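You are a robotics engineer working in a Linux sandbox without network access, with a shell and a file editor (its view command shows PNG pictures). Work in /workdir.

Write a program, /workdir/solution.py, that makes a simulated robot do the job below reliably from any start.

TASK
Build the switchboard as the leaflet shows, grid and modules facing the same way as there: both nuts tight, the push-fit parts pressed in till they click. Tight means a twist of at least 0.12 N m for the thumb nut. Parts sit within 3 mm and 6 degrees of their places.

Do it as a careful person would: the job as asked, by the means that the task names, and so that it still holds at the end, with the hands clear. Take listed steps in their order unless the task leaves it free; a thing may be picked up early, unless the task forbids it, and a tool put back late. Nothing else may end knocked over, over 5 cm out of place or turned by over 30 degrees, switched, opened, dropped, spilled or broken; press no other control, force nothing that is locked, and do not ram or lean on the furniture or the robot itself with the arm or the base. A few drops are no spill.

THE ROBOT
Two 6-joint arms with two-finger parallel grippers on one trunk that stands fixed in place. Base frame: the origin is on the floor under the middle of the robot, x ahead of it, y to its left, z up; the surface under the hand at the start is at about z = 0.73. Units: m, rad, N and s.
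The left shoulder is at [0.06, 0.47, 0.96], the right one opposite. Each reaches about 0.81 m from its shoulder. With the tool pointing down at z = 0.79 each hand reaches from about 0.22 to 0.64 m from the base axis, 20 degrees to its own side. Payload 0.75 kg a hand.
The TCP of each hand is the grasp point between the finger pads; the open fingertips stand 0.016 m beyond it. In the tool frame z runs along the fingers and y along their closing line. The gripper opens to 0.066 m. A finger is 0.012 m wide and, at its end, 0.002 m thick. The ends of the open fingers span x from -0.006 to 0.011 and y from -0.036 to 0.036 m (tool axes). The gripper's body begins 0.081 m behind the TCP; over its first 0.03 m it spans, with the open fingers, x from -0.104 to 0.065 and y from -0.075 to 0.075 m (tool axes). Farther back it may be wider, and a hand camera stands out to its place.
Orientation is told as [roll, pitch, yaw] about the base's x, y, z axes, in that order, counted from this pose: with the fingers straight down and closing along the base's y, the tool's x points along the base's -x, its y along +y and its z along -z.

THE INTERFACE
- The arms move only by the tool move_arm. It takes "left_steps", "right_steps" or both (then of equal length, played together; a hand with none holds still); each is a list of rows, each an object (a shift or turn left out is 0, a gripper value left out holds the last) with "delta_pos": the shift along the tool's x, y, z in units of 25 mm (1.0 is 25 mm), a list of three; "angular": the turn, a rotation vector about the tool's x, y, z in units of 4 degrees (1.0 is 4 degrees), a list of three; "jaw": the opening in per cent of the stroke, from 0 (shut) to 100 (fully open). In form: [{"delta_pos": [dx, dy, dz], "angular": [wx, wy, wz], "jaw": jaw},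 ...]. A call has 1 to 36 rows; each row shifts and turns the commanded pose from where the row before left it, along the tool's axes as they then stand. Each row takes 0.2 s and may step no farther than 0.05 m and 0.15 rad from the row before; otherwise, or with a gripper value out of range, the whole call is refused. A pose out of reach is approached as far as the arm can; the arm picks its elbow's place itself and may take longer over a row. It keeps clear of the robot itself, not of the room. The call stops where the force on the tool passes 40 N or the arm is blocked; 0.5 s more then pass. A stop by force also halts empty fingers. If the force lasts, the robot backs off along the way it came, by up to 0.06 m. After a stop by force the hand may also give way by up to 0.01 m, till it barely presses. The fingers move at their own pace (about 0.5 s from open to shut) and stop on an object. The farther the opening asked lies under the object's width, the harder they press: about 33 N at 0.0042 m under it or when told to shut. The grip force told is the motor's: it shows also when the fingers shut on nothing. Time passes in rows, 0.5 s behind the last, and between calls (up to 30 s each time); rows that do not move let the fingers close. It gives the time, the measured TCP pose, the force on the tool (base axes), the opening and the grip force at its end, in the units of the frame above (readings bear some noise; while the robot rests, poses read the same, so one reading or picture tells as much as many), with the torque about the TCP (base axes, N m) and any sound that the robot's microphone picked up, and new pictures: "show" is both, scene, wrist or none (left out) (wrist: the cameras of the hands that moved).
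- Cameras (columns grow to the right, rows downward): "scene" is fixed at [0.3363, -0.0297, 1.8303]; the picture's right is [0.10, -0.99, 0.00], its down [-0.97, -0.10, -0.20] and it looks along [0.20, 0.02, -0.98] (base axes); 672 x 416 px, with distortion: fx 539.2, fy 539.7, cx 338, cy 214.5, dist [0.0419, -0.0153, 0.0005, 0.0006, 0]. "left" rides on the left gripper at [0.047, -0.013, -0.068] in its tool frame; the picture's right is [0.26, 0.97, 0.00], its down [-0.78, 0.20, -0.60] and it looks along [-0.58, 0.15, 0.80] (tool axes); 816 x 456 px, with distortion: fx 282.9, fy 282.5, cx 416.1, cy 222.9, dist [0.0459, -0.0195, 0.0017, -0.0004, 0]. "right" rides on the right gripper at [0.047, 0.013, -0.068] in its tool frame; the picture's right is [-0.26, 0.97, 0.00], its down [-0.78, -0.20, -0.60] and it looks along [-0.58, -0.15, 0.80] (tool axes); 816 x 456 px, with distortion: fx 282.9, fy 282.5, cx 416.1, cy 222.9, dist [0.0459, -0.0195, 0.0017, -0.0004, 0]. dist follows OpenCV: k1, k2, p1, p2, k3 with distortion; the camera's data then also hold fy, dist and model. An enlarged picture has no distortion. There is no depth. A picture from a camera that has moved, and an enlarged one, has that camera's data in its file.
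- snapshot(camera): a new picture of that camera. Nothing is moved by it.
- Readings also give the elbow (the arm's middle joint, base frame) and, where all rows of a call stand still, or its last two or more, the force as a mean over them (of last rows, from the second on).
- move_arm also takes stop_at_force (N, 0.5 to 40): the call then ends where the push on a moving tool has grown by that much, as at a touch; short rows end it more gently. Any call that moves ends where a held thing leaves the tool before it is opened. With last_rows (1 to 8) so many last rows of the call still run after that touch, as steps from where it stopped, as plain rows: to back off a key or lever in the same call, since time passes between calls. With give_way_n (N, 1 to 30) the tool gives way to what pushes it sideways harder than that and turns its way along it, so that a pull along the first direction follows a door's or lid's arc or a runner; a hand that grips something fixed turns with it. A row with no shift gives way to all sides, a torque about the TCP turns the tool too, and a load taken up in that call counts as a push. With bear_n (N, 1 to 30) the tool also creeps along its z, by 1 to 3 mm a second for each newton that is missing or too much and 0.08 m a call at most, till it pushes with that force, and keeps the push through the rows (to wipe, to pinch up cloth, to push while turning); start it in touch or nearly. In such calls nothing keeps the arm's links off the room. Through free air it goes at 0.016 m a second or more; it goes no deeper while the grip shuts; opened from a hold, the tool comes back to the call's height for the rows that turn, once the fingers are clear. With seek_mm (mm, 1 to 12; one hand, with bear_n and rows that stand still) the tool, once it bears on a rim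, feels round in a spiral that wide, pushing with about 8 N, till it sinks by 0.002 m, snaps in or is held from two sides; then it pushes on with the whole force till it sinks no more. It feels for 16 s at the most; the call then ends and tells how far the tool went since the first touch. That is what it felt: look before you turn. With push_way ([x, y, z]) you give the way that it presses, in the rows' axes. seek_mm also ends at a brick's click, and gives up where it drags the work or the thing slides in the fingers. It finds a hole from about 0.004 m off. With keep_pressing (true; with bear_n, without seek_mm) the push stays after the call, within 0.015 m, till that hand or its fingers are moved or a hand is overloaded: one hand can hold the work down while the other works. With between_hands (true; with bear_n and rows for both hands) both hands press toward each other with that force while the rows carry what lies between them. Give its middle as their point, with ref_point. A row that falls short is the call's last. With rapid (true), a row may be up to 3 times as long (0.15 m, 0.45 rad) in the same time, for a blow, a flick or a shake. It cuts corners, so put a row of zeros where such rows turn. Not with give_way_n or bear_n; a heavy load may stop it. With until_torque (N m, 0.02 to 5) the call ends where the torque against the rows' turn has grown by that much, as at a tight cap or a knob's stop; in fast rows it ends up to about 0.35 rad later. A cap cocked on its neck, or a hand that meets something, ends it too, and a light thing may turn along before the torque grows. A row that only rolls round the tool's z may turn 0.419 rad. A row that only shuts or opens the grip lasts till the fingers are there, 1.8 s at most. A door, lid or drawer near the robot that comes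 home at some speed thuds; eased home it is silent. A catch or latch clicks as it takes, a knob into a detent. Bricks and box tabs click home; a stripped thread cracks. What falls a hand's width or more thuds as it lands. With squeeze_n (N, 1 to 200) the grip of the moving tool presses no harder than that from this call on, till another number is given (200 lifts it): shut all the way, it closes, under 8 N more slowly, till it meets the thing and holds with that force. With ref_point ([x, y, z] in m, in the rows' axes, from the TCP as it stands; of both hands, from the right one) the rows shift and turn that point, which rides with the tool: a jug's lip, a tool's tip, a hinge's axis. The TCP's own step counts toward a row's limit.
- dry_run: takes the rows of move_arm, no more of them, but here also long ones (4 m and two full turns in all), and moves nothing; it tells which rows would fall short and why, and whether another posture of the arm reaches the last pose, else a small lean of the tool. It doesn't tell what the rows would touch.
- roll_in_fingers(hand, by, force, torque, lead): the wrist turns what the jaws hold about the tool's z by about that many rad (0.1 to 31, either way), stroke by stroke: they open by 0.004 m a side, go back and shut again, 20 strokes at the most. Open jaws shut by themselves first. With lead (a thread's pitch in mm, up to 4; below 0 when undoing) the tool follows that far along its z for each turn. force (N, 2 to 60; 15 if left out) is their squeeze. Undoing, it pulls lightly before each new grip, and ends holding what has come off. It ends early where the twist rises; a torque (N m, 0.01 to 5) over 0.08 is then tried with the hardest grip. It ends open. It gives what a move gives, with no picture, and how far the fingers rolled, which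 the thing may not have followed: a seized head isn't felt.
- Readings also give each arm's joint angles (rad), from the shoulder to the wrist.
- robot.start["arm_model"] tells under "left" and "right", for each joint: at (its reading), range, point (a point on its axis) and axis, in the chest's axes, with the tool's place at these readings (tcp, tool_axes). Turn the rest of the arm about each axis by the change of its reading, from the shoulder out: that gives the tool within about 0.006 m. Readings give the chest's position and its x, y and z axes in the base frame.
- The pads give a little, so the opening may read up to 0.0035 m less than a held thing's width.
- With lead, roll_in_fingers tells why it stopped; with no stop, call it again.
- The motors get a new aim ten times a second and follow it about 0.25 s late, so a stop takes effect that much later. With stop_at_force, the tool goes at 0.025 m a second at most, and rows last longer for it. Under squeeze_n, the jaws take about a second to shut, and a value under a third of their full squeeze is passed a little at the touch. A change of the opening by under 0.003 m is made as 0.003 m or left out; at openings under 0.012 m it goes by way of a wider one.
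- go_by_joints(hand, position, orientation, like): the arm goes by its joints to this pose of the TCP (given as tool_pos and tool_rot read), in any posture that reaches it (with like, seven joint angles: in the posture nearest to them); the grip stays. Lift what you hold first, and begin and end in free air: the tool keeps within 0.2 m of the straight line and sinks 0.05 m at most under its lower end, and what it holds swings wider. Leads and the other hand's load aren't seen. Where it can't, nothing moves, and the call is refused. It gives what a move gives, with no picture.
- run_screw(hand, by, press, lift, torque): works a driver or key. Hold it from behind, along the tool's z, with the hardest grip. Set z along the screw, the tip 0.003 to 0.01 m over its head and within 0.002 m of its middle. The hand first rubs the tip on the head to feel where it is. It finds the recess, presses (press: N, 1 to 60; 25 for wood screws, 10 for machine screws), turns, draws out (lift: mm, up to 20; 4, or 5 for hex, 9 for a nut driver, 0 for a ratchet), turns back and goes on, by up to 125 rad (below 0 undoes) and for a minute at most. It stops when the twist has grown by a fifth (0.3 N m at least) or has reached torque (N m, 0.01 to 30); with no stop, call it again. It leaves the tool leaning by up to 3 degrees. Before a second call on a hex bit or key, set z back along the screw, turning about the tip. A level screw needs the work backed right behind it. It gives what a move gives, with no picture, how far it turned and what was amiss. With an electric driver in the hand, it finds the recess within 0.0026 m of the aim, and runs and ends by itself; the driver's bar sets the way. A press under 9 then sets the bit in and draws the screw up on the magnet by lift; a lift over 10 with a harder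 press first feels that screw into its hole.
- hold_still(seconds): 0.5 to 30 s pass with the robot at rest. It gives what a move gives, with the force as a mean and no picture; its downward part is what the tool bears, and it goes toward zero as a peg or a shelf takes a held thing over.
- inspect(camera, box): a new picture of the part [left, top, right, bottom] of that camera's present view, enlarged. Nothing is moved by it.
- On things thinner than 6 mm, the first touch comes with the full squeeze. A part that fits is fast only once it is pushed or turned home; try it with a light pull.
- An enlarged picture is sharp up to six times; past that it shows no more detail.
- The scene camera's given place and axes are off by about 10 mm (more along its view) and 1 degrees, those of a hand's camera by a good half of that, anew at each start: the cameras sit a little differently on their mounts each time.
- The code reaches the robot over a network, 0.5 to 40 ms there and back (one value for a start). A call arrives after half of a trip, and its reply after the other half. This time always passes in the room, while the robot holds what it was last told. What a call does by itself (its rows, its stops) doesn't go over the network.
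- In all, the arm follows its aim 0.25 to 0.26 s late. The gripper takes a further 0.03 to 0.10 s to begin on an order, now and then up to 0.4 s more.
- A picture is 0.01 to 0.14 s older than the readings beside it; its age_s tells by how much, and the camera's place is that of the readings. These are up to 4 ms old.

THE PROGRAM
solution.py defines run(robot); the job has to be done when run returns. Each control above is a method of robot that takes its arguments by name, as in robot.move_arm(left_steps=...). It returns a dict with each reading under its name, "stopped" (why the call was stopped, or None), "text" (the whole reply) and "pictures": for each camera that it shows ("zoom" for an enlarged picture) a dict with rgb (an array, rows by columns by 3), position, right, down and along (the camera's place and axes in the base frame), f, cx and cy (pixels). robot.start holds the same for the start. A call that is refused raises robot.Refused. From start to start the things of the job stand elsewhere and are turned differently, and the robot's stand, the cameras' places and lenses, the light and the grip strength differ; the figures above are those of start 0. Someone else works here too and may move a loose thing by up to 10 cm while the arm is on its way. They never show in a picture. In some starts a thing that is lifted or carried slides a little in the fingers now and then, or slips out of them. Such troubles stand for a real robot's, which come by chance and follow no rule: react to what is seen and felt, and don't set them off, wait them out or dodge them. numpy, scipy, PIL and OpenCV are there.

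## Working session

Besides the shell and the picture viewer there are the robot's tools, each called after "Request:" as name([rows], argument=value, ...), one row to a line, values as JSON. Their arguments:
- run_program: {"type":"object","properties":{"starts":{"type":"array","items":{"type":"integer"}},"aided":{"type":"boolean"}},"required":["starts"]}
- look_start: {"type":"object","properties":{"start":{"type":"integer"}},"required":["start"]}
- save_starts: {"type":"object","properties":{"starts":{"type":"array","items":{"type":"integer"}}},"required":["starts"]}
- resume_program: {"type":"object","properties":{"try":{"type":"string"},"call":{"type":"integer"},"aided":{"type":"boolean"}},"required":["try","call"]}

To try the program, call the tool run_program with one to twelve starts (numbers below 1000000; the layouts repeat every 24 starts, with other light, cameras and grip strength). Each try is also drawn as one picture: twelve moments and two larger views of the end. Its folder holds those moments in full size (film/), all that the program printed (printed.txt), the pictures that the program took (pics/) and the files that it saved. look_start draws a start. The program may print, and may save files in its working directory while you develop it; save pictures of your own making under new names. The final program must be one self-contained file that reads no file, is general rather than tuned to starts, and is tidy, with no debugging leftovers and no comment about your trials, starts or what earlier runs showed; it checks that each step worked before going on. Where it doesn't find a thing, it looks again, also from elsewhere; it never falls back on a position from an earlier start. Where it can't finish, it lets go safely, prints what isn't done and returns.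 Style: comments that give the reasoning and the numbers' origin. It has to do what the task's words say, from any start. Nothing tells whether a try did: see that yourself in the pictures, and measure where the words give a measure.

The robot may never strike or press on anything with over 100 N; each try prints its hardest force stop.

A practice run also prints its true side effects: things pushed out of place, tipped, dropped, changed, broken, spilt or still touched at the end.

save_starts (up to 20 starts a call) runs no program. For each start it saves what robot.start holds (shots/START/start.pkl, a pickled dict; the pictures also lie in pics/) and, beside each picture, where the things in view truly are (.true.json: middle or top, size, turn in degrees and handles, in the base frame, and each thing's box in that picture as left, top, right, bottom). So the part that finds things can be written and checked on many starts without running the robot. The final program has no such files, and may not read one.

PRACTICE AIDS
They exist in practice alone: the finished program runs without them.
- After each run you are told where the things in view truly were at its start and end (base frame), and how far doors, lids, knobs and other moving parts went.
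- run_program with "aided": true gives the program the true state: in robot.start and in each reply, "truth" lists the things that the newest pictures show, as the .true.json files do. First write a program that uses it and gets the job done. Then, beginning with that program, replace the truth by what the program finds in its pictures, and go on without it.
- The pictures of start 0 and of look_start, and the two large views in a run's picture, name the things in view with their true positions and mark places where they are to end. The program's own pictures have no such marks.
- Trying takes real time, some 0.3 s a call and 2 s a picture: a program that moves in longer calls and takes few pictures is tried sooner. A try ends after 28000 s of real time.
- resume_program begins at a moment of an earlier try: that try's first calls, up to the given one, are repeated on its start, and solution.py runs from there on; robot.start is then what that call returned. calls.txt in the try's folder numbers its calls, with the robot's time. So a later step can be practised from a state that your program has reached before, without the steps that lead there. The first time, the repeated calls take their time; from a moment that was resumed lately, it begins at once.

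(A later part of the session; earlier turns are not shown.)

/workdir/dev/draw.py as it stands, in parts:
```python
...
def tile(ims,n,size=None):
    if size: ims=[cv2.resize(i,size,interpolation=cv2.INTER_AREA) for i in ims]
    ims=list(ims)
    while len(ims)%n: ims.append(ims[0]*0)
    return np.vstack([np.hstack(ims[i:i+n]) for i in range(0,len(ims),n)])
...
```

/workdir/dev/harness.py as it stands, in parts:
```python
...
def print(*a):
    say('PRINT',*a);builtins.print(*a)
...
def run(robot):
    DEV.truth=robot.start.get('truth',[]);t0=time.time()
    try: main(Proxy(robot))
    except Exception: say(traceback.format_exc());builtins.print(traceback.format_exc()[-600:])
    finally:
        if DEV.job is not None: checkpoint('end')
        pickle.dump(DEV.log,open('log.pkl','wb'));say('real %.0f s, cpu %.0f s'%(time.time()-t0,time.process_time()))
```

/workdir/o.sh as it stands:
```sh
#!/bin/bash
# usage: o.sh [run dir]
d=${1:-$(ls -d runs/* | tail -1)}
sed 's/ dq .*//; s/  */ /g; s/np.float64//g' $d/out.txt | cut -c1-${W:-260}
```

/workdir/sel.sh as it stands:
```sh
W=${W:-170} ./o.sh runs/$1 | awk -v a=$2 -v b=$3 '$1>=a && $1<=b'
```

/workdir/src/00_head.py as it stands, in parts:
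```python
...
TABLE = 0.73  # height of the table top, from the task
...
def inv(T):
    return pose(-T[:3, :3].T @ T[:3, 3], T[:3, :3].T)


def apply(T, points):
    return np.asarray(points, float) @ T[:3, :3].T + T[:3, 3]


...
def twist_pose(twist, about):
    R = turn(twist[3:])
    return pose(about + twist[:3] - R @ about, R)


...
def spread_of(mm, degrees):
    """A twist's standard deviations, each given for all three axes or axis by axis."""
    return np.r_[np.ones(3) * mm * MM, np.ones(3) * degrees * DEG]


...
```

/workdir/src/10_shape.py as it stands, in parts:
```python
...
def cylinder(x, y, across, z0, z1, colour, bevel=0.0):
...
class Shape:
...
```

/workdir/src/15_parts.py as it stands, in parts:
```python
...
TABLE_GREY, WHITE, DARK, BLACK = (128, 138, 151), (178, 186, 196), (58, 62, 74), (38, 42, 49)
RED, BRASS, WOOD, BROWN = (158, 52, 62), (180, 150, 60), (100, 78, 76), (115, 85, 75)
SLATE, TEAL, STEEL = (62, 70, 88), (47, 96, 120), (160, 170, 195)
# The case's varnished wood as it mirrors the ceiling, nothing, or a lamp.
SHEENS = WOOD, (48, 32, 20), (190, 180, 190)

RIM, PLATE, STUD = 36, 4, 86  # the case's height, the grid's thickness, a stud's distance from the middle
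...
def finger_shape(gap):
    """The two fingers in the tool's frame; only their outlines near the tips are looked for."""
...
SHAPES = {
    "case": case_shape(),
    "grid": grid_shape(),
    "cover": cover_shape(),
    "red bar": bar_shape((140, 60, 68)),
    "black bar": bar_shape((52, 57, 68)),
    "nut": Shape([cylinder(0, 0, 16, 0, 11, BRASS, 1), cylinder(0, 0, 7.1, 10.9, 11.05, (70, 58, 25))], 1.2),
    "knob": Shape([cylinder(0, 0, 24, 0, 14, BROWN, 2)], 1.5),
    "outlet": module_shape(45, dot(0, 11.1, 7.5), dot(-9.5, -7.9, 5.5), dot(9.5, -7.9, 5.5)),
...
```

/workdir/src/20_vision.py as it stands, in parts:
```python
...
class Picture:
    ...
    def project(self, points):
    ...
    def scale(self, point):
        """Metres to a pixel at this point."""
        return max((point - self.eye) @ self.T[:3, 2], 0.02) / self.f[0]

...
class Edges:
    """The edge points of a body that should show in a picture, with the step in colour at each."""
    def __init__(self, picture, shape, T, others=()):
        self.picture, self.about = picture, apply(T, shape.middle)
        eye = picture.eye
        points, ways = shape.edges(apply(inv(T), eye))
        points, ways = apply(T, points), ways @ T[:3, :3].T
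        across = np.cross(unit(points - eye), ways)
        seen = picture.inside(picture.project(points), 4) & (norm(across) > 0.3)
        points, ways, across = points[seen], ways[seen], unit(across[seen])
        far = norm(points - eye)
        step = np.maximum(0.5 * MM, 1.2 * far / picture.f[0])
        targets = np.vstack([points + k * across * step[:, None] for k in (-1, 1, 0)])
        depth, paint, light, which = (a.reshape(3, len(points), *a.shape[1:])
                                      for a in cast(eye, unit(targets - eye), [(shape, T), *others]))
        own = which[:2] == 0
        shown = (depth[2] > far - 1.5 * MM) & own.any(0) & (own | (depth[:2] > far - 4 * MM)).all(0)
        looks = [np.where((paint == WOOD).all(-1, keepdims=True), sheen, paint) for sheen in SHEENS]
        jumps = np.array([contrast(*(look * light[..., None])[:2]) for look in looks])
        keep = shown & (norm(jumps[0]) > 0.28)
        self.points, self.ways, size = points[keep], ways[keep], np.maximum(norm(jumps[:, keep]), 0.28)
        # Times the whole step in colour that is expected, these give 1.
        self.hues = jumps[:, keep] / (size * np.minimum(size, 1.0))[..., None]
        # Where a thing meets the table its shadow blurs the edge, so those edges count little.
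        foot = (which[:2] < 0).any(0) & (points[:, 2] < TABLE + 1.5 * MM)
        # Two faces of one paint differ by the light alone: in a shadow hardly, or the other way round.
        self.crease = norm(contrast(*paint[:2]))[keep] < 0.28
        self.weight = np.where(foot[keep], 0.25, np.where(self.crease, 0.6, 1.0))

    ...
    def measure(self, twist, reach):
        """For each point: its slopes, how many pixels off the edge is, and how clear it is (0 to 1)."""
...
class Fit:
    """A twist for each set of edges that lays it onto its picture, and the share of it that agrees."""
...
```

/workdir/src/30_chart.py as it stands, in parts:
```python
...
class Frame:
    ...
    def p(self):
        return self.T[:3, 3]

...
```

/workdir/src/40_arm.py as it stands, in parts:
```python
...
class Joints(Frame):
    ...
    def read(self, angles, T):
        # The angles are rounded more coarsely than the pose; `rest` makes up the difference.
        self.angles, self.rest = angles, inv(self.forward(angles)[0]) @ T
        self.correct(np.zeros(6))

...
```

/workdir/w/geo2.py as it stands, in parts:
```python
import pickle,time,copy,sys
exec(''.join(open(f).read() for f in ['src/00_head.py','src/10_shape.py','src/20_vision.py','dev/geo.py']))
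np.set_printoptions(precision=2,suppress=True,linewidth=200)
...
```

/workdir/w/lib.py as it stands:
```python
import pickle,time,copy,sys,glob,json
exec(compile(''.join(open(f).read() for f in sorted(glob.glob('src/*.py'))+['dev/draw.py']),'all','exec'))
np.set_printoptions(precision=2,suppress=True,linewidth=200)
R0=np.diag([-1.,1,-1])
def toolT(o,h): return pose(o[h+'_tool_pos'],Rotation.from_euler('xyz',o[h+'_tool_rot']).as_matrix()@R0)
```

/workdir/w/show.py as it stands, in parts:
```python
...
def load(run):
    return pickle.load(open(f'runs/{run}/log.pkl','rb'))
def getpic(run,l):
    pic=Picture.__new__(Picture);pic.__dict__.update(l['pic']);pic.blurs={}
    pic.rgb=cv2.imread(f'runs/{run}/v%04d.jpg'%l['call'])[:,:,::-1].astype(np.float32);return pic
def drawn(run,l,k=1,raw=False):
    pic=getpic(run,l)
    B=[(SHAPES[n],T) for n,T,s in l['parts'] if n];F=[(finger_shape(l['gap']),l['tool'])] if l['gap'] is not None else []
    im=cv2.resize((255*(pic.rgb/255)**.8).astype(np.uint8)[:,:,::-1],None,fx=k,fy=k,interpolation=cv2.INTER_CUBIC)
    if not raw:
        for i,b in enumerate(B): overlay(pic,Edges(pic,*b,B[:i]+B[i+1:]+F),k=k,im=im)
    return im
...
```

View /workdir/w/b.png

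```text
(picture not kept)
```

```bash
cd /workdir && W=200 ./sel.sh 029_start34 636 690 | cut -c1-150 | grep -v "move_arm {.*None"; echo; W=200 ./sel.sh 029_start35 575 660 | cut -c1-150| grep -v "move_arm {.*None"
```

```text
 636 696.8 l 1 tip [343.9 78. 44.3] err [-0.1 -0.9 1. -0.1 -0.1 0.6] F [-0.2 0.3 1.5] Tz 0.02 gap 13.8
 637 697.5 l 1 tip [343.9 77.7 44.3] err [ 0.1 -1.2 1. -0.1 -0.1 0.8] F [ 0. -0.6 0.6] Tz 0.03 gap 13.8
 638 698.2 l 1 tip [343.6 77.7 44.2] err [-0. -1.2 0.9 -0.1 -0.1 0.8] F [-2.2 1.3 2.1] Tz 0.07 gap 13.8
 639 698.9 l 1 tip [343.3 77.8 44.2] err [-0.1 -1.2 0.9 -0.1 -0.1 0.9] F [-2.2 1.6 4.2] Tz 0.05 gap 13.8
 640 699.6 l 1 tip [343. 77.8 44.1] err [-0.2 -1.1 0.9 -0. -0.1 0.5] F [-1.5 0.6 3.8] Tz 0.04 gap 13.8
 641 700.4 l 1 tip [342.7 77.9 44.1] err [-0.3 -1.1 0.9 0. -0.1 0.7] F [-2.6 1.6 3.1] Tz 0.03 gap 13.8
 642 701.1 l 1 tip [342.2 78.1 43.9] err [-0.6 -0.9 0.7 0.1 0. 0.8] F [-2.3 0.9 1.6] Tz 0.04 gap 13.8
 643 701.8 l 1 tip [342.1 78.1 44. ] err [-0.6 -0.9 0.7 0. -0. 0.3] F [-2.6 1.4 0.7] Tz 0.01 gap 13.8
 644 702.5 l 1 tip [341.8 78.2 44. ] err [-0.7 -1. 0.7 0. -0. 0.8] F [-1.9 1.3 0.3] Tz 0.01 gap 13.8
 645 703.2 l 1 tip [341.7 78.3 44. ] err [-0.7 -0.9 0.7 0. -0.1 0.7] F [-1.5 1.6 -0.4] Tz 0.07 gap 13.8
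 646 703.9 l 1 tip [341.5 78.4 44. ] err [-0.7 -0.9 0.7 0.1 -0. 0.6] F [-2.6 1.2 -0.1] Tz 0.04 gap 13.8
 647 704.6 l 1 tip [341.2 78.6 43.9] err [-0.9 -0.8 0.7 0. 0. 0.5] F [-2.6 0. 1.8] Tz 0.01 gap 13.8
 648 705.4 l 1 tip [340.9 78.8 44. ] err [-0.9 -0.7 0.7 0.1 0.1 0.6] F [-3. 1.8 1.4] Tz 0.04 gap 13.8
 649 706.2 l 1 tip [340.7 78.9 43.9] err [-1. -0.7 0.7 0.1 0.1 0.3] F [-1.6 1.6 1.2] Tz 0.02 gap 13.8
 650 706.9 l 1 tip [340.5 79.1 43.9] err [-1.1 -0.6 0.7 0.1 0.2 0.6] F [-2.6 1.2 0.5] Tz 0.07 gap 13.8
 651 707.6 l 1 tip [340.2 79.4 43.9] err [-1.2 -0.5 0.7 0.1 0.1 0.6] F [-3.7 2.3 -0.3] Tz 0.05 gap 13.8
 652 708.3 l 1 tip [340.1 79.5 43.9] err [-1.2 -0.5 0.7 0.1 0.2 0.6] F [-2.8 1.5 0.5] Tz 0.07 gap 13.8
 653 709.0 l 1 tip [339.8 79.7 43.9] err [-1.3 -0.5 0.7 0.1 0.2 0.7] F [-3.1 2.6 0.6] Tz 0.1 gap 13.8
 654 709.7 l 1 tip [339.7 79.9 43.9] err [-1.3 -0.4 0.7 0.1 0.1 0.7] F [-2.7 2.4 0.2] Tz 0.06 gap 13.8
 655 711.0 l 1 tip [339.7 79.9 43.9] err [-1.3 -0.4 0.7 0.2 0.2 0.5] F [-2.2 0.8 -0.1] Tz 0.01 gap 14.3
 656 713.8 move_arm {'until_torque': 0.06} | stopped in row 12 (left hand): the torque grew by the amount asked; the commanded pose is now the measure
 657 714.5 l 12 tip [353.1 86.2 44.9] err [ 0.9 0.4 0.7 0.1 -0.2 0.1] F [-0.6 0.3 -0.1] Tz -0.02 gap 11.5
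 658 715.4 l 1 tip [353.5 84.6 45. ] err [ 1.4 -1.1 0.7 -0.2 -0.2 0. ] F [ 0.6 -1.6 -0.1] Tz -0.03 gap 28.5
 659 718.5 l 13 tip [344.3 75.1 46.3] err [-5.4 -6. 2.1 -0.5 0.1 -1.5] F [-2.2 -1.6 2.4] Tz -0.04 gap 28.0
 660 718.5 look [-0.2 -0.1 -0.1 -0. -0. 0. ] cas:10 gri:13 swi:81 swi:95 swi:86 bla:16 nut:3
 660 718.5 PRINT Setback: the nut is not where it was.
 660 718.5 ## free_hands
 661 719.7 l 1 tip [344.7 75.6 46.3] err [-5. -5.6 2.1 -0.5 0.1 -0.7] F [-3.4 -1.4 1.2] Tz -0.01 gap 33.5
 662 721.2 l 5 tip [350. 79.7 85.4] err [ 0.4 -1.6 1.2 -0.3 -0.2 -0.1] F [ 0. 0.6 -2. ] Tz 0.04 gap 34.0
 662 721.2 ## survey
 663 726.7 l 25 tip [330. 489. 139.5] err [-0. -1. -0.5 -0.2 0.1 0.1] F [ 2.9 0.6 -0.3] Tz 0.01 gap 34.0
 665 726.7 look [-0. 0. -0. -0. -0. 0.] cas:22 gri:17 out:95 reg:97 swi:97 swi:92 red:18 bla:20 kno:89 nut:12 nut:8
 666 726.7 look [ 0. -0. -0. 0. 0. 0.] cov:82 pil:92 kno:88
 667 726.7 look [-0. 0. 0. 0. -0. -0.] out:95 out:96 swi:93 swi:93 swi:94
 668 726.7 look [ 0. 0. 0. -0. 0. 0.] swi:91
 669 726.7 look [ 0. 0. 0. -0. 0. 0.] cov:98 reg:95 pil:90 fus:93 kno:82
 670 726.7 look [ 0. 0. 0. -0. -0. 0.] cas:68 gri:84 out:94 reg:96 swi:96 swi:94 red:91 bla:94 kno:88 nut:77 nut:80
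 671 726.7 look [ 0. -0. -0. 0. 0. -0.] cov:82 pil:92 kno:88
 672 726.7 look [ 0. 0. 0. -0. 0. 0.] out:95 out:96 swi:93 swi:94 swi:95
 673 726.7 look [ 0. 0. 0. -0. 0. 0.] swi:91
 674 726.7 look [-0. -0. 0. -0. 0. -0.] cas:71 cov:98 reg:95 pil:89 fus:93 kno:82
 675 726.7 AUDIT []
 675 726.7 ===== advance 4 nut
 675 726.7 ## tighten nut@(371,72)
 676 734.1 l 27 tip [372.7 69.8 61.8] err [-0.3 1.5 -1.7 0.5 0.2 0.1] F [-1. 0.7 0.9] Tz -0.01 gap 28.0
 677 734.1 look [ 0. 0.3 0.1 -0. -0. 0. ] cas:87 gri:82 swi:89 swi:93 swi:91 bla:84 nut:66
 677 734.1 REL nut [-0.7 -0.1 -0.9 -0. -0. -0.3]
 681 737.6 l 1 tip [373.9 68.2 43.6] err [ 0.4 -0.4 -0.1 -0.1 -0.1 -0.4] F [ 2.8 -1. 4.2] Tz -0.09 gap 14.0
 682 738.4 l 1 tip [373.7 68. 43.7] err [ 0.4 -0.5 0. -0.1 -0.1 0.4] F [ 0.7 -2. -0.7] Tz 0.03 gap 14.0
 683 739.1 l 1 tip [373.6 68. 43.7] err [ 0.5 -0.5 0. -0.1 -0.2 0.9] F [ 0.5 -1.3 0.3] Tz 0.1 gap 13.8
 684 739.8 l 1 tip [373.4 68. 43.7] err [ 0.5 -0.5 0. -0.1 -0.2 1. ] F [ 0.2 -0.3 0.4] Tz 0.13 gap 13.8
 685 740.5 l 1 tip [373.2 67.9 43.7] err [ 0.5 -0.5 0. -0.1 -0.1 1.2] F [-0.5 -0.6 0.3] Tz 0.17 gap 13.8
 686 741.2 l 1 tip [373. 67.9 43.7] err [ 0.5 -0.5 0. -0.1 -0.1 1.2] F [ 0.4 -1.2 0.2] Tz 0.17 gap 13.8
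 687 741.9 l 1 tip [372.9 67.9 43.7] err [ 0.5 -0.5 0. -0.2 -0.1 1.4] F [ 0. -1.2 -0.3] Tz 0.19 gap 13.8
 688 742.6 l 1 tip [372.7 67.8 43.7] err [ 0.5 -0.6 -0. -0.1 -0.1 1.3] F [-0.2 -1.5 0.3] Tz 0.25 gap 14.0
 689 743.5 l 1 tip [372.7 68. 43.7] err [ 0.5 -0.4 0. -0.1 -0.2 0.1] F [ 2. -1.1 -0.5] Tz 0.01 gap 28.0
 690 744.3 l 1 tip [373.2 68.3 43.6] err [-0.3 -0.2 -0. -0. 0. -1. ] F [-1. 1.4 -0.7] Tz -0.01 gap 28.0

 575 588.1 look [-0.1 -0. 0.2 -0. 0. -0. ] cas:88 gri:85 red:91 bla:86 nut:63 nut:85
 575 588.1 REL nut [ 0. -0.2 0.8 0. -0. 0. ]
 577 590.8 r 1 tip [350.7 -82.7 43.2] err [ 1. 0.1 -0.4 0.1 -0.2 -0.1] F [-0.7 0.8 -1.6] Tz -0.03 gap 14.4
 578 595.7 r 14 tip [346.5 -80.4 43.1] err [-1.2 0.8 -0.4 0.1 0.1 0.8] F [ 1. 0.7 -1.4] Tz 0.0 gap 14.3
 579 596.6 r 1 tip [347.7 -80.1 43.5] err [ 0.1 1.1 -0.1 0.2 -0.2 -0.1] F [ 0.9 1.5 -1. ] Tz -0.03 gap 28.3
 580 600.0 r 14 tip [348.9 -82.8 43.5] err [-0.8 -0.1 -0. -0.1 0.2 -0.9] F [-0.6 -0.5 -0.2] Tz -0.02 gap 28.3
 581 600.0 look [-0.2 -0. 0.1 -0. -0. -0. ] cas:88 gri:86 bla:87 nut:68 nut:83
 581 600.0 REL nut [-0. -0.1 -0. 0. -0. 0. ]
 583 601.8 r 1 tip [349.6 -83. 43.5] err [ 0.9 -0.2 -0.1 0. 0. -0. ] F [ 0.9 -1.1 2.3] Tz 0.0 gap 13.9
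 584 602.6 r 1 tip [349.4 -83.2 43.6] err [ 0.5 -0.2 0.1 0. 0.1 0.4] F [-1.5 -2.5 -1.3] Tz 0.09 gap 13.9
 585 603.4 r 1 tip [349.5 -83.4 43.6] err [ 0.6 -0.2 0. -0.1 -0.1 0.6] F [ 1. -1.3 0.1] Tz 0.04 gap 13.9
 586 604.1 r 1 tip [349.7 -83.7 43.6] err [ 0.7 -0.3 0. -0.2 -0.1 0.5] F [-0.1 -1.4 0.3] Tz 0.04 gap 13.9
 587 604.8 r 1 tip [350. -83.8 43.5] err [ 0.9 -0.3 -0. -0. -0.1 0.4] F [ 0.5 -1.2 0. ] Tz 0.01 gap 13.9
 588 605.5 r 1 tip [350. -84. 43.5] err [ 0.9 -0.3 -0.1 -0. -0. 0.6] F [ 0.1 -2.1 -0.4] Tz 0.06 gap 13.9
 589 606.3 r 1 tip [350.2 -84.2 43.5] err [ 1. -0.3 -0.1 -0. -0.1 0.6] F [ 1.1 -1.5 -0.7] Tz 0.06 gap 13.9
 590 607.0 r 1 tip [350.3 -84.5 43.5] err [ 1. -0.4 -0. -0.1 -0.1 0.8] F [-0.7 -2. -0.6] Tz 0.16 gap 13.9
 591 607.9 r 1 tip [350.5 -84.7 43.5] err [ 1.2 -0.4 -0.1 -0.1 -0.1 0.9] F [ 0.2 -1.3 0.8] Tz 0.1 gap 13.9
 592 608.6 r 1 tip [350.4 -84.8 43.5] err [ 1.1 -0.4 -0. 0.1 -0. 1. ] F [ 0.9 -1.1 3.3] Tz 0.09 gap 13.9
 593 609.4 r 1 tip [350.4 -85.1 43.5] err [ 1.1 -0.5 -0. 0. -0. 1.3] F [-0.5 -1.5 1.8] Tz 0.17 gap 13.9
 594 610.1 r 1 tip [350.7 -85.3 43.5] err [ 1.3 -0.5 -0. 0. -0.1 1.2] F [ 0.7 -0.7 0.2] Tz 0.15 gap 13.9
 595 610.8 r 1 tip [350.3 -85.7 43.5] err [ 0.9 -0.6 -0. 0. 0. 1.4] F [-2.1 -2.8 0.3] Tz 0.22 gap 13.9
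 596 611.6 r 1 tip [350.4 -85.9 43.5] err [ 1. -0.7 -0.1 -0.1 -0.1 1.2] F [ 1. -1.4 -0.3] Tz 0.2 gap 13.9
 597 612.3 r 1 tip [350.6 -86.2 43.5] err [ 1.2 -0.8 -0.1 -0.1 -0.1 1.2] F [ 0.9 -1. 0.4] Tz 0.21 gap 13.9
 598 613.0 r 1 tip [350.9 -86.5 43.5] err [ 1.6 -0.9 -0.1 -0.2 -0.2 1.2] F [ 1.4 -2.2 0.2] Tz 0.2 gap 14.0
 599 613.8 r 1 tip [350.4 -86.7 43.5] err [ 1.1 -1. -0.1 -0.1 -0.1 0.8] F [-0.4 -3.4 -0.1] Tz 0.2 gap 14.0
 600 614.5 r 1 tip [350.4 -86.9 43.5] err [ 1.1 -1. -0.1 -0.1 -0.1 0.8] F [-0.8 -3.9 0.3] Tz 0.07 gap 13.9
 601 615.2 r 1 tip [351. -87.7 43.4] err [ 1.8 -1.6 -0.1 -0.2 -0.2 0.7] F [-0.1 -4.3 -0.8] Tz 0.09 gap 13.4
 602 616.0 r 1 tip [352.8 -89. 43.6] err [ 3.7 -2.7 0.1 -0.3 -0.5 0.3] F [ 1. -3.9 1.6] Tz 0.08 gap 9.7
 603 616.7 r 1 tip [352.8 -89.4 43.6] err [ 3.8 -2.8 0.1 -0.2 -0.3 1.2] F [ 1. -4.6 2.9] Tz 0.24 gap 9.2
 604 618.0 move_arm {} | stopped in row 1 (right hand): the held thing left the tool; the commanded pose is now the measured one | stopped in row 1 (r
 605 618.8 r 1 tip [352.8 -89.6 44. ] err [-0.4 -0.4 0. -0.2 0.2 -0. ] F [-0.7 -2.1 -0.4] Tz 0.01 gap 0.0
 606 619.5 r 1 tip [353.1 -89.2 44. ] err [-0. 0.1 -0. 0. 0.1 0.6] F [ 0.1 -0.6 0.2] Tz 0.03 gap 0.0
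 607 620.4 r 1 tip [353.8 -88.5 44.2] err [ 0.8 1.1 0.2 0.3 -0.1 0.3] F [ 1.7 2.2 -0.7] Tz -0.02 gap 0.0
 608 621.3 r 1 tip [353.7 -89.1 44.2] err [ 0.8 0.6 0.2 0.1 -0.2 0.3] F [0.7 0. 0.1] Tz -0.02 gap 0.0
 609 622.2 r 1 tip [353.5 -89.2 44.2] err [ 0.6 0.5 0.2 0.1 -0.1 0. ] F [-1.4 -0.7 -0.9] Tz -0.05 gap 28.0
 610 623.6 r 4 tip [352.7 -84.3 44.1] err [-0.2 1. 0.1 0.2 0. -0.6] F [ 0.7 3.1 -2. ] Tz -0.05 gap 28.3
 611 623.6 look [ 0.1 -0.1 -0.3 -0. 0. -0. ] cas:29 gri:52 red:34 bla:35 nut:19 nut:85
 611 623.6 PRINT Setback: the nut is not where it was.
 611 623.6 ## free_hands
 612 624.5 r 1 tip [352.7 -84.3 44.1] err [-0.2 1.1 0.2 0.3 0. -0.1] F [-0.3 -0.2 -0.4] Tz -0.02 gap 34.3
 613 626.0 r 5 tip [353.1 -84.4 83.6] err [ 0.2 0.9 -0.3 0.2 -0.1 0. ] F [ 0.6 0.1 -2.3] Tz 0.0 gap 34.3
 613 626.0 ## survey
 615 634.9 r 39 tip [ 331.3 -488.9 140.7] err [ 1.3 1.1 0.7 -0.1 0.2 0. ] F [ 3.3 0.3 -0.5] Tz -0.03 gap 34.3
 617 634.9 look [-0. 0. -0. -0. -0. 0.] cas:43 gri:47 out:96 out:96 red:62 bla:43 nut:19 nut:77
 618 634.9 look [ 0. -0. -0. 0. 0. -0.] cov:89 reg:91 pil:93
 619 634.9 look [-0. 0. -0. -0. -0. -0.] swi:89 swi:93 swi:90 swi:93
 620 634.9 look [ 0. -0. 0. 0. 0. 0.] reg:91 pil:90 fus:95 kno:82
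 621 634.9 AUDIT []
 621 634.9 ===== advance 3 nut
 621 634.9 ## tighten nut@(342,-85)
 623 644.7 r 41 tip [347.9 -82.7 65.4] err [ 2. 0.5 2.3 0.2 -0.3 0.1] F [-0.3 1.7 1.3] Tz -0.04 gap 28.3
 624 644.7 look [-0.1 -0.1 0.1 -0. 0. -0. ] cas:39 gri:46 red:29 bla:36 kno:68 nut:11 nut:85
 624 644.7 PRINT Setback: the nut is not where it was.
 624 644.7 ## free_hands
 625 645.6 r 1 tip [347.7 -83.5 63.5] err [ 1.8 -0.2 0.4 0.2 -0.5 0.2] F [ 1.1 -0.1 0.4] Tz 0.0 gap 34.3
 626 647.1 r 5 tip [346.2 -84.7 103.6] err [ 0.3 -1.4 0.5 -0.1 -0.2 0.2] F [-0.2 -0.3 -2.7] Tz 0.01 gap 34.3
 626 647.1 ## survey
 628 656.1 r 39 tip [ 331. -487.7 140.6] err [ 1.1 2.3 0.6 0.1 0.2 -0.1] F [ 2.1 0.4 -0.7] Tz -0.01 gap 34.3
 630 656.1 look [-0.1 -0. -0. 0. -0. 0. ] cas:47 gri:58 out:96 out:96 red:73 bla:58 nut:20 nut:79
 631 656.1 look [ 0. -0. 0. 0. 0. 0.] cov:89 reg:93 pil:93
 632 656.1 look [-0. 0. -0. -0. -0. -0.] swi:89 swi:93 swi:90 swi:93
 633 656.1 look [ 0. -0. 0. 0. 0. -0.] reg:91 pil:90 fus:95 kno:81
 634 656.1 AUDIT []
 634 656.1 ===== advance 3 nut
 634 656.1 ## tighten nut@(341,-84)
 636 666.1 r 41 tip [345.2 -80.3 67.6] err [ 0.9 2.2 4.5 0.1 -0.3 -0.1] F [0.5 1.2 1.6] Tz 0.0 gap 28.3
 637 666.1 look [ 0. -0.7 0.2 0. 0. 0.1] cas:62 gri:80 red:92 bla:83 kno:50 nut:35 nut:82
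 637 666.1 PRINT Setback: the nut is not where it was.
 637 666.1 ## free_hands
 638 667.1 r 1 tip [345.3 -80.8 66.3] err [ 0.9 1.7 3.3 0.2 -0.5 -0. ] F [1.2 0.9 1.8] Tz -0.01 gap 34.3
 639 668.6 r 5 tip [344.2 -81. 103.9] err [-0.1 1.5 0.8 -0. 0. 0.7] F [-0.3 -1. -1.5] Tz 0.03 gap 34.3
 639 668.6 ## survey
 641 677.5 r 39 tip [ 332.3 -490.5 139.2] err [ 2.3 -0.5 -0.8 0.3 0.1 0. ] F [ 3.4 0.2 -1. ] Tz 0.02 gap 34.3
 643 677.5 look [-0. 0. -0. -0. 0. -0.] cas:65 gri:78 out:96 out:96 red:84 bla:86 nut:66 nut:78
 644 677.5 look [ 0. -0. 0. 0. 0. 0.] cov:89 reg:92 pil:92
 645 677.5 look [-0. 0. -0. -0. -0. 0.] swi:89 swi:93 swi:90 swi:93
 646 677.5 look [ 0. -0. 0. 0. 0. -0.] reg:92 pil:90 fus:95 kno:82
 647 677.5 AUDIT []
 647 677.5 ===== advance 3 nut
 647 677.5 ## tighten nut@(338,-83)
 649 687.3 r 41 tip [343.6 -80.8 66.4] err [ 1.6 1. 3.3 0.2 -0.1 -0.1] F [0.9 1.3 1.7] Tz 0.0 gap 28.3
 650 687.3 look [ 0.1 -0.4 0.2 0. -0. 0. ] cas:84 gri:86 red:90 bla:86 nut:70 nut:85
 650 687.3 REL nut [-0.1 -0.5 -0.5 -0. -0. 0. ]
```

```bash
cd /workdir && export OMP_NUM_THREADS=1; cp -r src w/bak2; cat > w/bench.py <<'E'
# scores at logged (true) poses and at decoys, by kind: bench.py step [kinds]
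exec(open('w/show.py').read().split("if __name__")[0])
from multiprocessing import Pool
step=int(sys.argv[1]);kinds=sys.argv[2].split(',') if len(sys.argv)>2 else None
RUNS=['029_start%d'%s for s in (32,33,34,35,38,39)]+['026_start28','027_start28']
def one(run):
    rng=np.random.default_rng(0);out=[]
    L=[l for l in load(run) if 'pic' in l]
    if run=='029_start35': L=[l for l in L if l['call']<1374]
    for l in L[12::step if len(L)>150 else max(1,step//3)]:
        N=[(n,T,s) for n,T,s in l['parts'] if n]
        if not any(s is not None and (not kinds or n in kinds) for n,T,s in N): continue
        pic=getpic(run,l);B=[(SHAPES[n],T) for n,T,s in N];F=[(finger_shape(l['gap']),l['tool'])] if l['gap'] is not None else []
        for i,(n,T,s) in enumerate(N):
            if s is None or s<.36 or (kinds and n not in kinds) or pic.scale(T[:3,3])>.0009: continue
            a=rng.uniform(0,6.28);r=[]
            for U in T,twist_pose(np.r_[.009*np.cos(a),.009*np.sin(a),0,0,0,rng.normal()*.1],T[:3,3])@T:
                e=Edges(pic,SHAPES[n],U,B[:i]+B[i+1:]+F)
                if e.weight.sum()<16: r+=[np.nan];continue
                f=Fit([e],np.diag(spread_of(.8,.4)**2));r.append(f.scores[0])
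            out.append((n,'hand' if F else 'scene','table' if T[2,3]<TABLE+.002 else 'up',run,l['call'],*r))
    return out
with Pool(2) as p: R=sum(p.map(one,RUNS,1),[])
pickle.dump(R,open('w/bench.pkl','wb'))
for key in sorted({r[:3] for r in R}):
    S=[r for r in R if r[:3]==key and r[5]==r[5]];a=np.array([r[5:] for r in S])*100
    if len(S)<3: continue
    w=min(S,key=lambda r:r[5])
    print('%-10s%-6s%-6s n%4d true'%(*key,len(a)),np.nanpercentile(a[:,0],[0,5,50]).round().astype(int),'decoy',np.nanpercentile(a[:,1],[50,95,100]).round().astype(int),w[3],w[4])
E
time timeout 550 python w/bench.py 5
```

```text
black bar hand  table  n  22 true [75 83 87] decoy [21 48 56] 029_start39 210
black bar hand  up     n  51 true [69 75 87] decoy [26 40 95] 026_start28 498
black bar scene table  n  35 true [88 90 92] decoy [16 28 30] 026_start28 53
black bar scene up     n  22 true [57 84 92] decoy [24 36 37] 029_start35 617
case      hand  table  n 151 true [48 68 85] decoy [28 50 74] 027_start28 994
case      scene table  n  70 true [47 66 77] decoy [30 49 58] 029_start35 617
cover     hand  table  n  34 true [46 48 74] decoy [25 69 81] 029_start38 82
cover     hand  up     n   8 true [54 56 68] decoy [19 51 64] 027_start28 1281
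cover     scene table  n  64 true [69 69 88] decoy [16 63 80] 029_start32 1259
fuse      hand  table  n  24 true [70 78 89] decoy [15 30 34] 026_start28 100
fuse      hand  up     n  13 true [82 86 93] decoy [18 26 26] 027_start28 1212
fuse      scene table  n  33 true [87 87 93] decoy [16 44 57] 027_start28 1129
fuse      scene up     n   6 true [87 89 95] decoy [19 34 38] 027_start28 1168
grid      hand  table  n  24 true [65 71 82] decoy [25 45 66] 029_start32 111
grid      hand  up     n 119 true [66 75 83] decoy [28 50 60] 029_start39 875
grid      scene table  n  52 true [59 61 75] decoy [16 45 70] 029_start39 146
grid      scene up     n  24 true [73 77 83] decoy [26 39 78] 029_start35 617
knob      hand  table  n  35 true [42 45 82] decoy [12 31 50] 029_start33 103
knob      hand  up     n   3 true [61 63 73] decoy [17 22 23] 029_start39 1338
knob      scene table  n  66 true [71 72 83] decoy [11 32 43] 029_start32 1029
nut       hand  table  n  62 true [57 73 82] decoy [11 26 35] 026_start28 140
nut       hand  up     n 117 true [58 61 72] decoy [16 29 43] 029_start32 849
nut       scene table  n  72 true [67 70 84] decoy [14 30 36] 029_start32 404
nut       scene up     n  37 true [59 64 73] decoy [21 39 41] 029_start35 643
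outlet    hand  table  n  63 true [60 83 91] decoy [12 47 63] 029_start34 745
outlet    hand  up     n  83 true [59 76 96] decoy [18 47 84] 029_start34 285
outlet    scene table  n  85 true [41 93 96] decoy [ 6 29 66] 029_start38 328
outlet    scene up     n  31 true [95 95 97] decoy [10 28 41] 027_start28 1018
pilot     hand  table  n  40 true [55 57 89] decoy [19 52 61] 029_start38 196
pilot     hand  up     n  18 true [59 61 71] decoy [19 45 52] 029_start39 1290
pilot     scene table  n  61 true [90 91 92] decoy [15 55 58] 029_start34 700
pilot     scene up     n   5 true [89 89 93] decoy [28 41 41] 029_start35 1353
red bar   hand  table  n  20 true [67 68 83] decoy [17 51 55] 029_start33 129
red bar   hand  up     n  66 true [75 80 89] decoy [27 43 44] 029_start35 680
red bar   scene table  n  31 true [77 86 88] decoy [14 32 42] 029_start39 184
red bar   scene up     n  30 true [74 82 90] decoy [26 41 50] 029_start35 617
regulator hand  table  n  40 true [48 76 91] decoy [15 39 51] 029_start32 169
regulator hand  up     n  38 true [66 70 88] decoy [19 35 39] 029_start39 923
regulator scene table  n  66 true [91 91 96] decoy [13 41 50] 029_start39 815
regulator scene up     n  11 true [90 90 94] decoy [18 36 40] 029_start35 1082
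switch    hand  table  n 145 true [43 68 89] decoy [20 43 74] 029_start32 628
switch    hand  up     n  94 true [67 73 93] decoy [21 57 63] 029_start34 310
switch    scene table  n 238 true [85 87 94] decoy [17 43 57] 026_start28 601
switch    scene up     n  30 true [89 93 96] decoy [22 43 51] 027_start28 930
real	0m44.770s
user	1m15.373s
sys	0m4.532s
```

```bash
cd /workdir && export OMP_NUM_THREADS=1; cat > w/multi.py <<'E'
# multi.py cols size run:call:kind[:r] ...   crops round the named part
exec(open('w/show.py').read().split("if __name__")[0])
n,size=int(sys.argv[1]),int(sys.argv[2]);ims=[]
for a in sys.argv[3:]:
    run,call,kind,*raw=a.split(':');run=glob.glob('runs/'+run.replace('_','_start'))[0][5:]
    l=next(l for l in load(run) if 'pic' in l and l['call']==int(call));pic=getpic(run,l)
    c=[(s if s is not None else 9,T) for k,T,s in l['parts'] if k and k.startswith(kind)]
    if c:
        T=min(c,key=lambda c:c[0])[1];kk=next(k for k in SHAPES if k.startswith(kind));px=np.clip(pic.project(apply(T,SHAPES[kk].hull)),0,pic.size);m=(px.min(0)+px.max(0))/2;h=np.ptp(px,axis=0).max()*.6+8
    else: m=pic.size/2;h=pic.size[0]/2
    k=size/2/h;im=drawn(run,l,k,bool(raw))
    ims.append(cv2.putText(cv2.warpAffine(im,np.array([[1,0,round(size/2-m[0]*k)],[0,1,round(size/2-m[1]*k)]],float),(size,size)),a,(4,16),0,.5,(0,255,255)))
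cv2.imwrite('w/a.png',tile(ims,n))
E
python w/multi.py 3 520 027_28:1281:cover 029_38:82:cover 029_32:1259:cover 029_39:1290:pilot 029_32:849:nut 029_39:1338:knob
```

```text
(no output)
```

View /workdir/w/a.png

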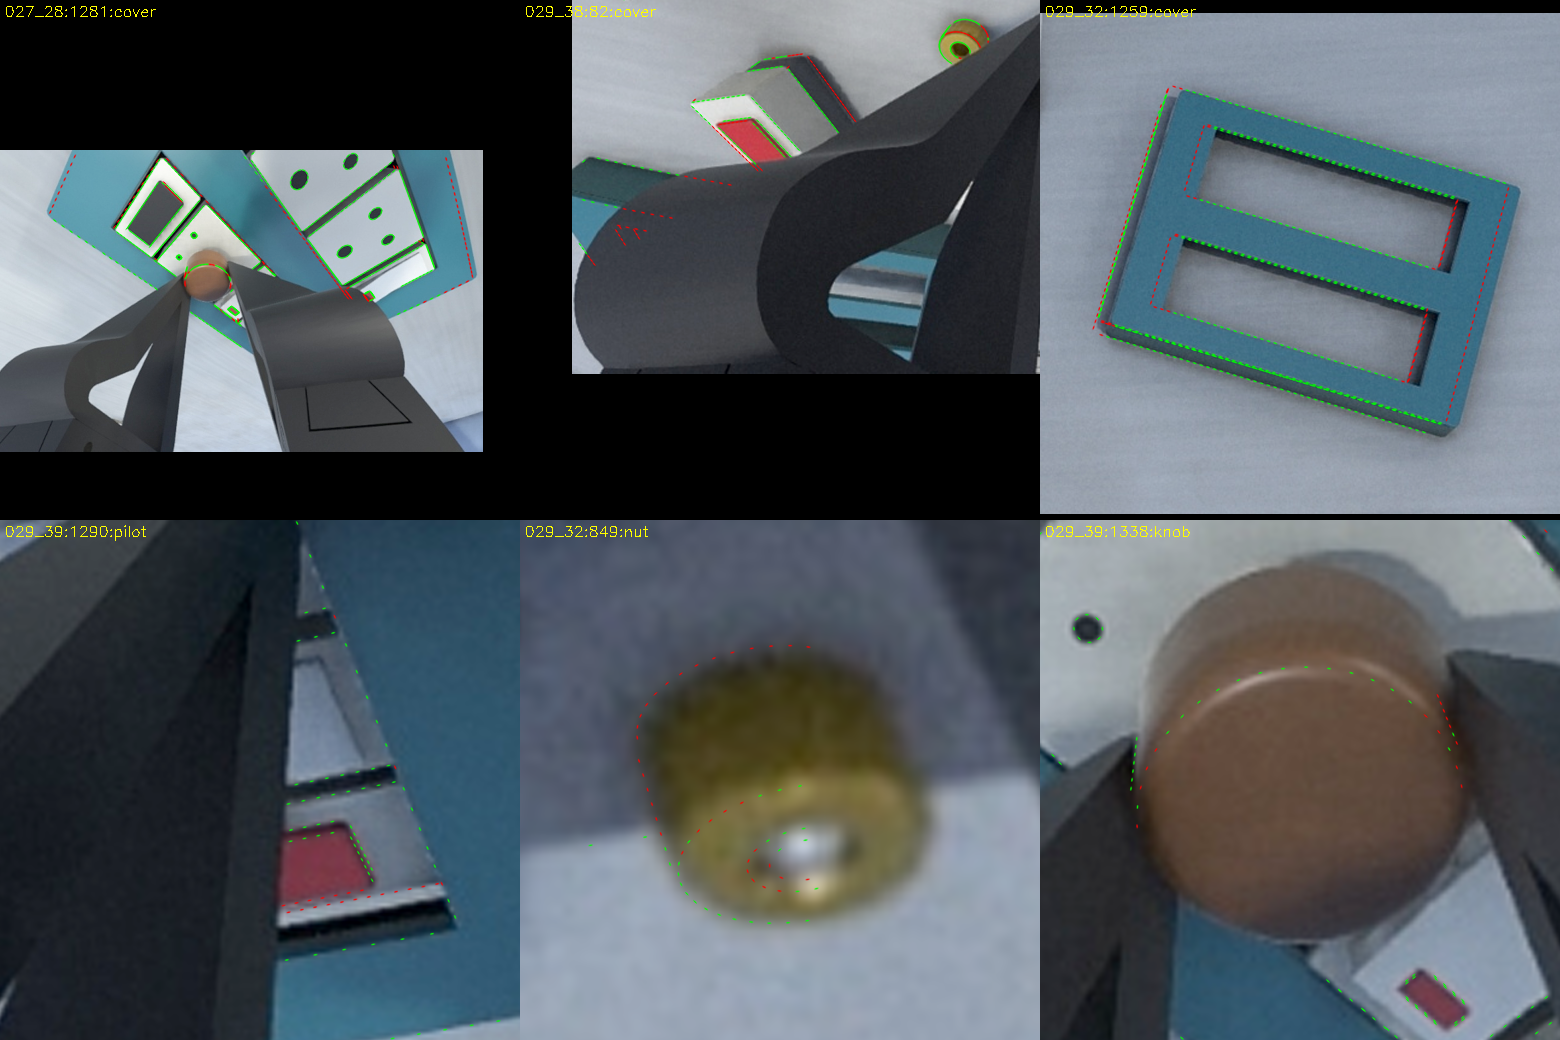

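```bash
cd /workdir && export OMP_NUM_THREADS=1; cat > w/cov.py <<'E'
exec(open('w/show.py').read().split("if __name__")[0])
for run in '027_start28','029_start39','029_start35':
    L=[l for l in load(run) if 'pic' in l and l['call']>1200]
    for l in L[::2]:
        N=[(n,T,s) for n,T,s in l['parts'] if n];i=[n for n,_,_ in N].index('cover')
        if not N[i][2] or N[i][2]<.45: continue
        pic=getpic(run,l);B=[(SHAPES[n],T) for n,T,s in N];F=[(finger_shape(l['gap']),l['tool'])] if l['gap'] is not None else []
        e=Edges(pic,*B[i],B[:i]+B[i+1:]+F);J,off,clear=e.measure(np.zeros(6),9);P=apply(inv(B[i][1]),e.points)*1e3;o=[]
        for ax,v in (0,100.8),(0,-100.8),(1,74.8),(1,-74.8),(0,75),(0,-75),(1,57.8),(1,-57.8):
            m=(abs(P[:,ax]-v)<.1)&(P[:,2]>21.9)&(clear>.8)
            o.append('%5.1f'%(np.sign(v)*np.median(off[m]/(J[m,:3]@B[i][1][:3,ax]))*1e3) if m.sum()>4 else '    .')
        print(run[-2:],l['call'],'H' if F else 'S','z%3d'%((B[i][1][2,3]-TABLE)*1e3),int(N[i][2]*100),*o)
E
python w/cov.py | awk 'NF>0' | head -90
```

```text
28 1208 H z 20 56     .  -0.1   0.0  -0.0     .   0.1  -0.1   0.3
28 1212 H z 46 65     .  -0.0   0.0   0.0     .   0.0  -0.1  -1.4
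28 1220 H z 42 83     .  -0.0   0.1   0.1     .   0.1  -0.3  -0.1
28 1228 H z 42 75     .  -0.0   0.0   0.1     .  -0.0  -0.0   0.5
28 1236 H z 36 60     .   0.2   0.1   1.6     .  -1.4  -1.0  -0.6
28 1257 H z 34 77     .   0.1   0.0   1.9     .  -0.3  -0.5     .
28 1277 H z 34 48   1.6   0.8   0.1   2.2  -0.4     .  -0.8     .
28 1285 H z 34 45   1.6   1.0   0.0   2.3  -0.4     .  -0.6     .
28 1293 H z 34 47   1.3   0.3  -0.2   2.1  -0.4     .  -1.0     .
28 1301 H z 34 47   1.3   0.4  -0.2   2.0  -0.5     .  -0.7     .
28 1314 H z 35 75   0.3   0.2   0.1   0.2   0.0     .   0.0   0.5
39 1208 S z  0 89   0.0   0.5   0.2   0.4  -0.8   0.3  -0.5   0.1
39 1213 H z  0 81     .   0.1  -0.2   0.0     .   0.2  -0.5  -3.2
39 1242 S z  0 89   0.1   0.5   0.2   0.4  -0.8   0.3  -0.4   0.1
39 1246 H z  0 74   0.0   0.1   2.0   0.2  -0.1  -0.4  -1.6  -0.0
39 1272 H z  0 82     .   0.0   0.1   0.0     .  -0.7  -0.8  -0.8
39 1279 H z 20 59     .   0.0  -0.0  -0.0     .   0.0   0.0   0.3
39 1283 H z 49 61     .   0.0  -0.0  -0.1     .  -0.0   0.2   0.2
39 1290 H z 41 71     .  -0.0  -0.0  -0.0     .   0.0   0.1   0.3
39 1297 H z 36 67     .  -0.1   1.3  -0.0     .   1.0  -0.1   0.2
39 1317 S z 35 71     .   0.2   1.0   0.3   0.4  -0.5  -0.6   0.2
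39 1321 H z 35 89   0.2     .     .     .     .     .     .     .
39 1338 H z 35 79   0.0     .   0.1  -0.1  -0.3     .  -0.4   0.1
39 1346 H z 35 86   0.0     .   0.0  -0.1  -0.4     .  -0.4   0.1
39 1359 H z 35 87   0.1  -0.5   0.1  -0.1  -0.1  -0.5  -0.3   0.1
35 1224 H z  0 75     .     .     .   0.2     .     .     .  -0.0
35 1268 S z  0 89   0.1   0.4   0.3   0.3  -0.8   0.3  -0.4   0.1
35 1272 H z  0 77   0.1   0.2   0.1     .   0.0   0.0  -1.4  -0.1
35 1295 H z  0 83     .  -0.0   0.1  -0.1     .  -0.5  -0.9  -0.8
35 1305 H z 17 59     .  -0.0  -0.0  -0.0     .   0.1   0.0   0.2
35 1309 H z 48 62     .   0.0  -0.0  -0.1     .  -0.0   0.1   0.3
35 1317 H z 42 70     .   0.0  -0.0  -0.0     .  -0.1   0.1   0.3
35 1325 H z 43 72     .   0.0  -0.0  -0.1     .  -0.1   0.2   0.3
35 1333 H z 36 59     .   0.0  -0.1   1.1     .  -1.4   0.1  -0.0
35 1350 H z 35 87     .  -0.1  -0.1   0.5     .  -0.4   0.3  -0.1
35 1379 S z 35 74     .   0.1   0.4   1.1   0.3  -0.4   0.2  -0.4
35 1388 H z 35 83     .     .  -0.1     .     .     .  -1.4     .
35 1394 H z 35 70  -1.1     .   1.4     .     .     .  -1.5     .
35 1413 H z 36 84     .   0.1  -0.0     .     .     .   0.1     .
35 1419 H z 36 70  -1.0     .   1.3     .     .     .  -1.5     .
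35 1428 S z 36 73     .   0.1   0.4   1.0   0.3  -0.3   0.3  -0.4
35 1436 S z 36 73     .   0.1   0.4   1.1   0.3  -0.3   0.2  -0.4
35 1441 H z 36 89     .     .   0.0     .     .     .     .     .
35 1464 H z 36 84     .   0.2  -0.1     .     .     .   0.0     .
35 1470 H z 36 73  -1.0     .   1.3     .     .     .  -1.4     .
35 1479 S z 36 76     .   0.1   0.4   0.9   0.3  -0.3   0.3  -0.5
35 1487 S z 36 73     .   0.1   0.4   1.0   0.3  -0.3   0.2  -0.4
35 1492 H z 36 86     .     .  -0.1     .     .     .     .     .
```

```bash
cd /workdir && export OMP_NUM_THREADS=1; python - <<'E'
def sub(p,*pairs):
    s=open(p).read()
    for a,b in zip(pairs[::2],pairs[1::2]):
        assert s.count(a)==1,(p,a,s.count(a))
        s=s.replace(a,b)
    open(p,'w').write(s)
open('w/ed.py','w').write('''def sub(p,*pairs):
    s=open(p).read()
    for a,b in zip(pairs[::2],pairs[1::2]):
        assert s.count(a)==1,(p,a,s.count(a))
        s=s.replace(a,b)
    open(p,'w').write(s)
''')
sub('src/15_parts.py','''    "nut": Shape([cylinder(0, 0, 16, 0, 11, BRASS, 1), cylinder(0, 0, 7.1, 10.9, 11.05, (70, 58, 25))], 1.2),
    "knob": Shape([cylinder(0, 0, 24, 0, 14, BROWN, 2)], 1.5),''','''    "nut": Shape([cylinder(0, 0, 15.8, 0, 10.85, BRASS, 0.6)]
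                 + [cylinder(0, 0, 7.1, z - 0.05, z + 0.05, (70, 58, 25)) for z in (0, 10.85)], 1.2),
    "knob": Shape([cylinder(0, 0, 23.7, 0, 13.5, BROWN, 0.5), cylinder(0, 0, 6.8, -0.05, 0.05, (30, 22, 20))], 1.5),''')
E
timeout 550 python w/bench.py 2 knob,nut
python - <<'E'
exec(open('/workdir/w/ed.py').read())
sub('src/15_parts.py','''# The case's varnished wood as it mirrors the ceiling, nothing, or a lamp.
SHEENS = WOOD, (48, 32, 20), (190, 180, 190)
''','''# Other looks of two of them: the varnished wood as it mirrors nothing or a lamp, and the table in a shadow.
LOOKS = (WOOD, (48, 32, 20)), (WOOD, (190, 180, 190)), (TABLE_GREY, (80, 92, 112))
''')
sub('src/20_vision.py','''[np.where((paint == WOOD).all(-1, keepdims=True), sheen, paint) for sheen in SHEENS]''','''[paint] + [np.where((paint == plain).all(-1, keepdims=True), other, paint) for plain, other in LOOKS]''')
E
timeout 550 python w/bench.py 2 knob,nut
```

```text
knob      hand  table  n  62 true [45 53 83] decoy [11 32 40] 029_start38 196
knob      hand  up     n  12 true [48 50 68] decoy [11 17 20] 029_start39 1336
knob      scene table  n 164 true [67 68 83] decoy [11 33 51] 029_start38 1633
nut       hand  table  n 135 true [67 73 80] decoy [11 24 37] 026_start28 672
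nut       hand  up     n 281 true [51 59 72] decoy [15 29 46] 029_start32 847
nut       scene table  n 169 true [55 67 84] decoy [13 29 39] 029_start39 97
nut       scene up     n  92 true [62 64 74] decoy [18 29 37] 029_start35 1120
knob      hand  table  n  62 true [45 62 83] decoy [12 33 41] 029_start38 196
knob      hand  up     n  12 true [48 53 70] decoy [12 17 20] 029_start39 1336
knob      scene table  n 164 true [68 68 83] decoy [11 34 51] 029_start38 626
nut       hand  table  n 135 true [70 76 82] decoy [13 25 44] 029_start32 156
nut       hand  up     n 281 true [51 60 73] decoy [15 30 47] 029_start32 847
nut       scene table  n 169 true [74 77 85] decoy [16 33 46] 029_start35 392
nut       scene up     n  92 true [62 64 74] decoy [18 29 37] 029_start35 1120
```

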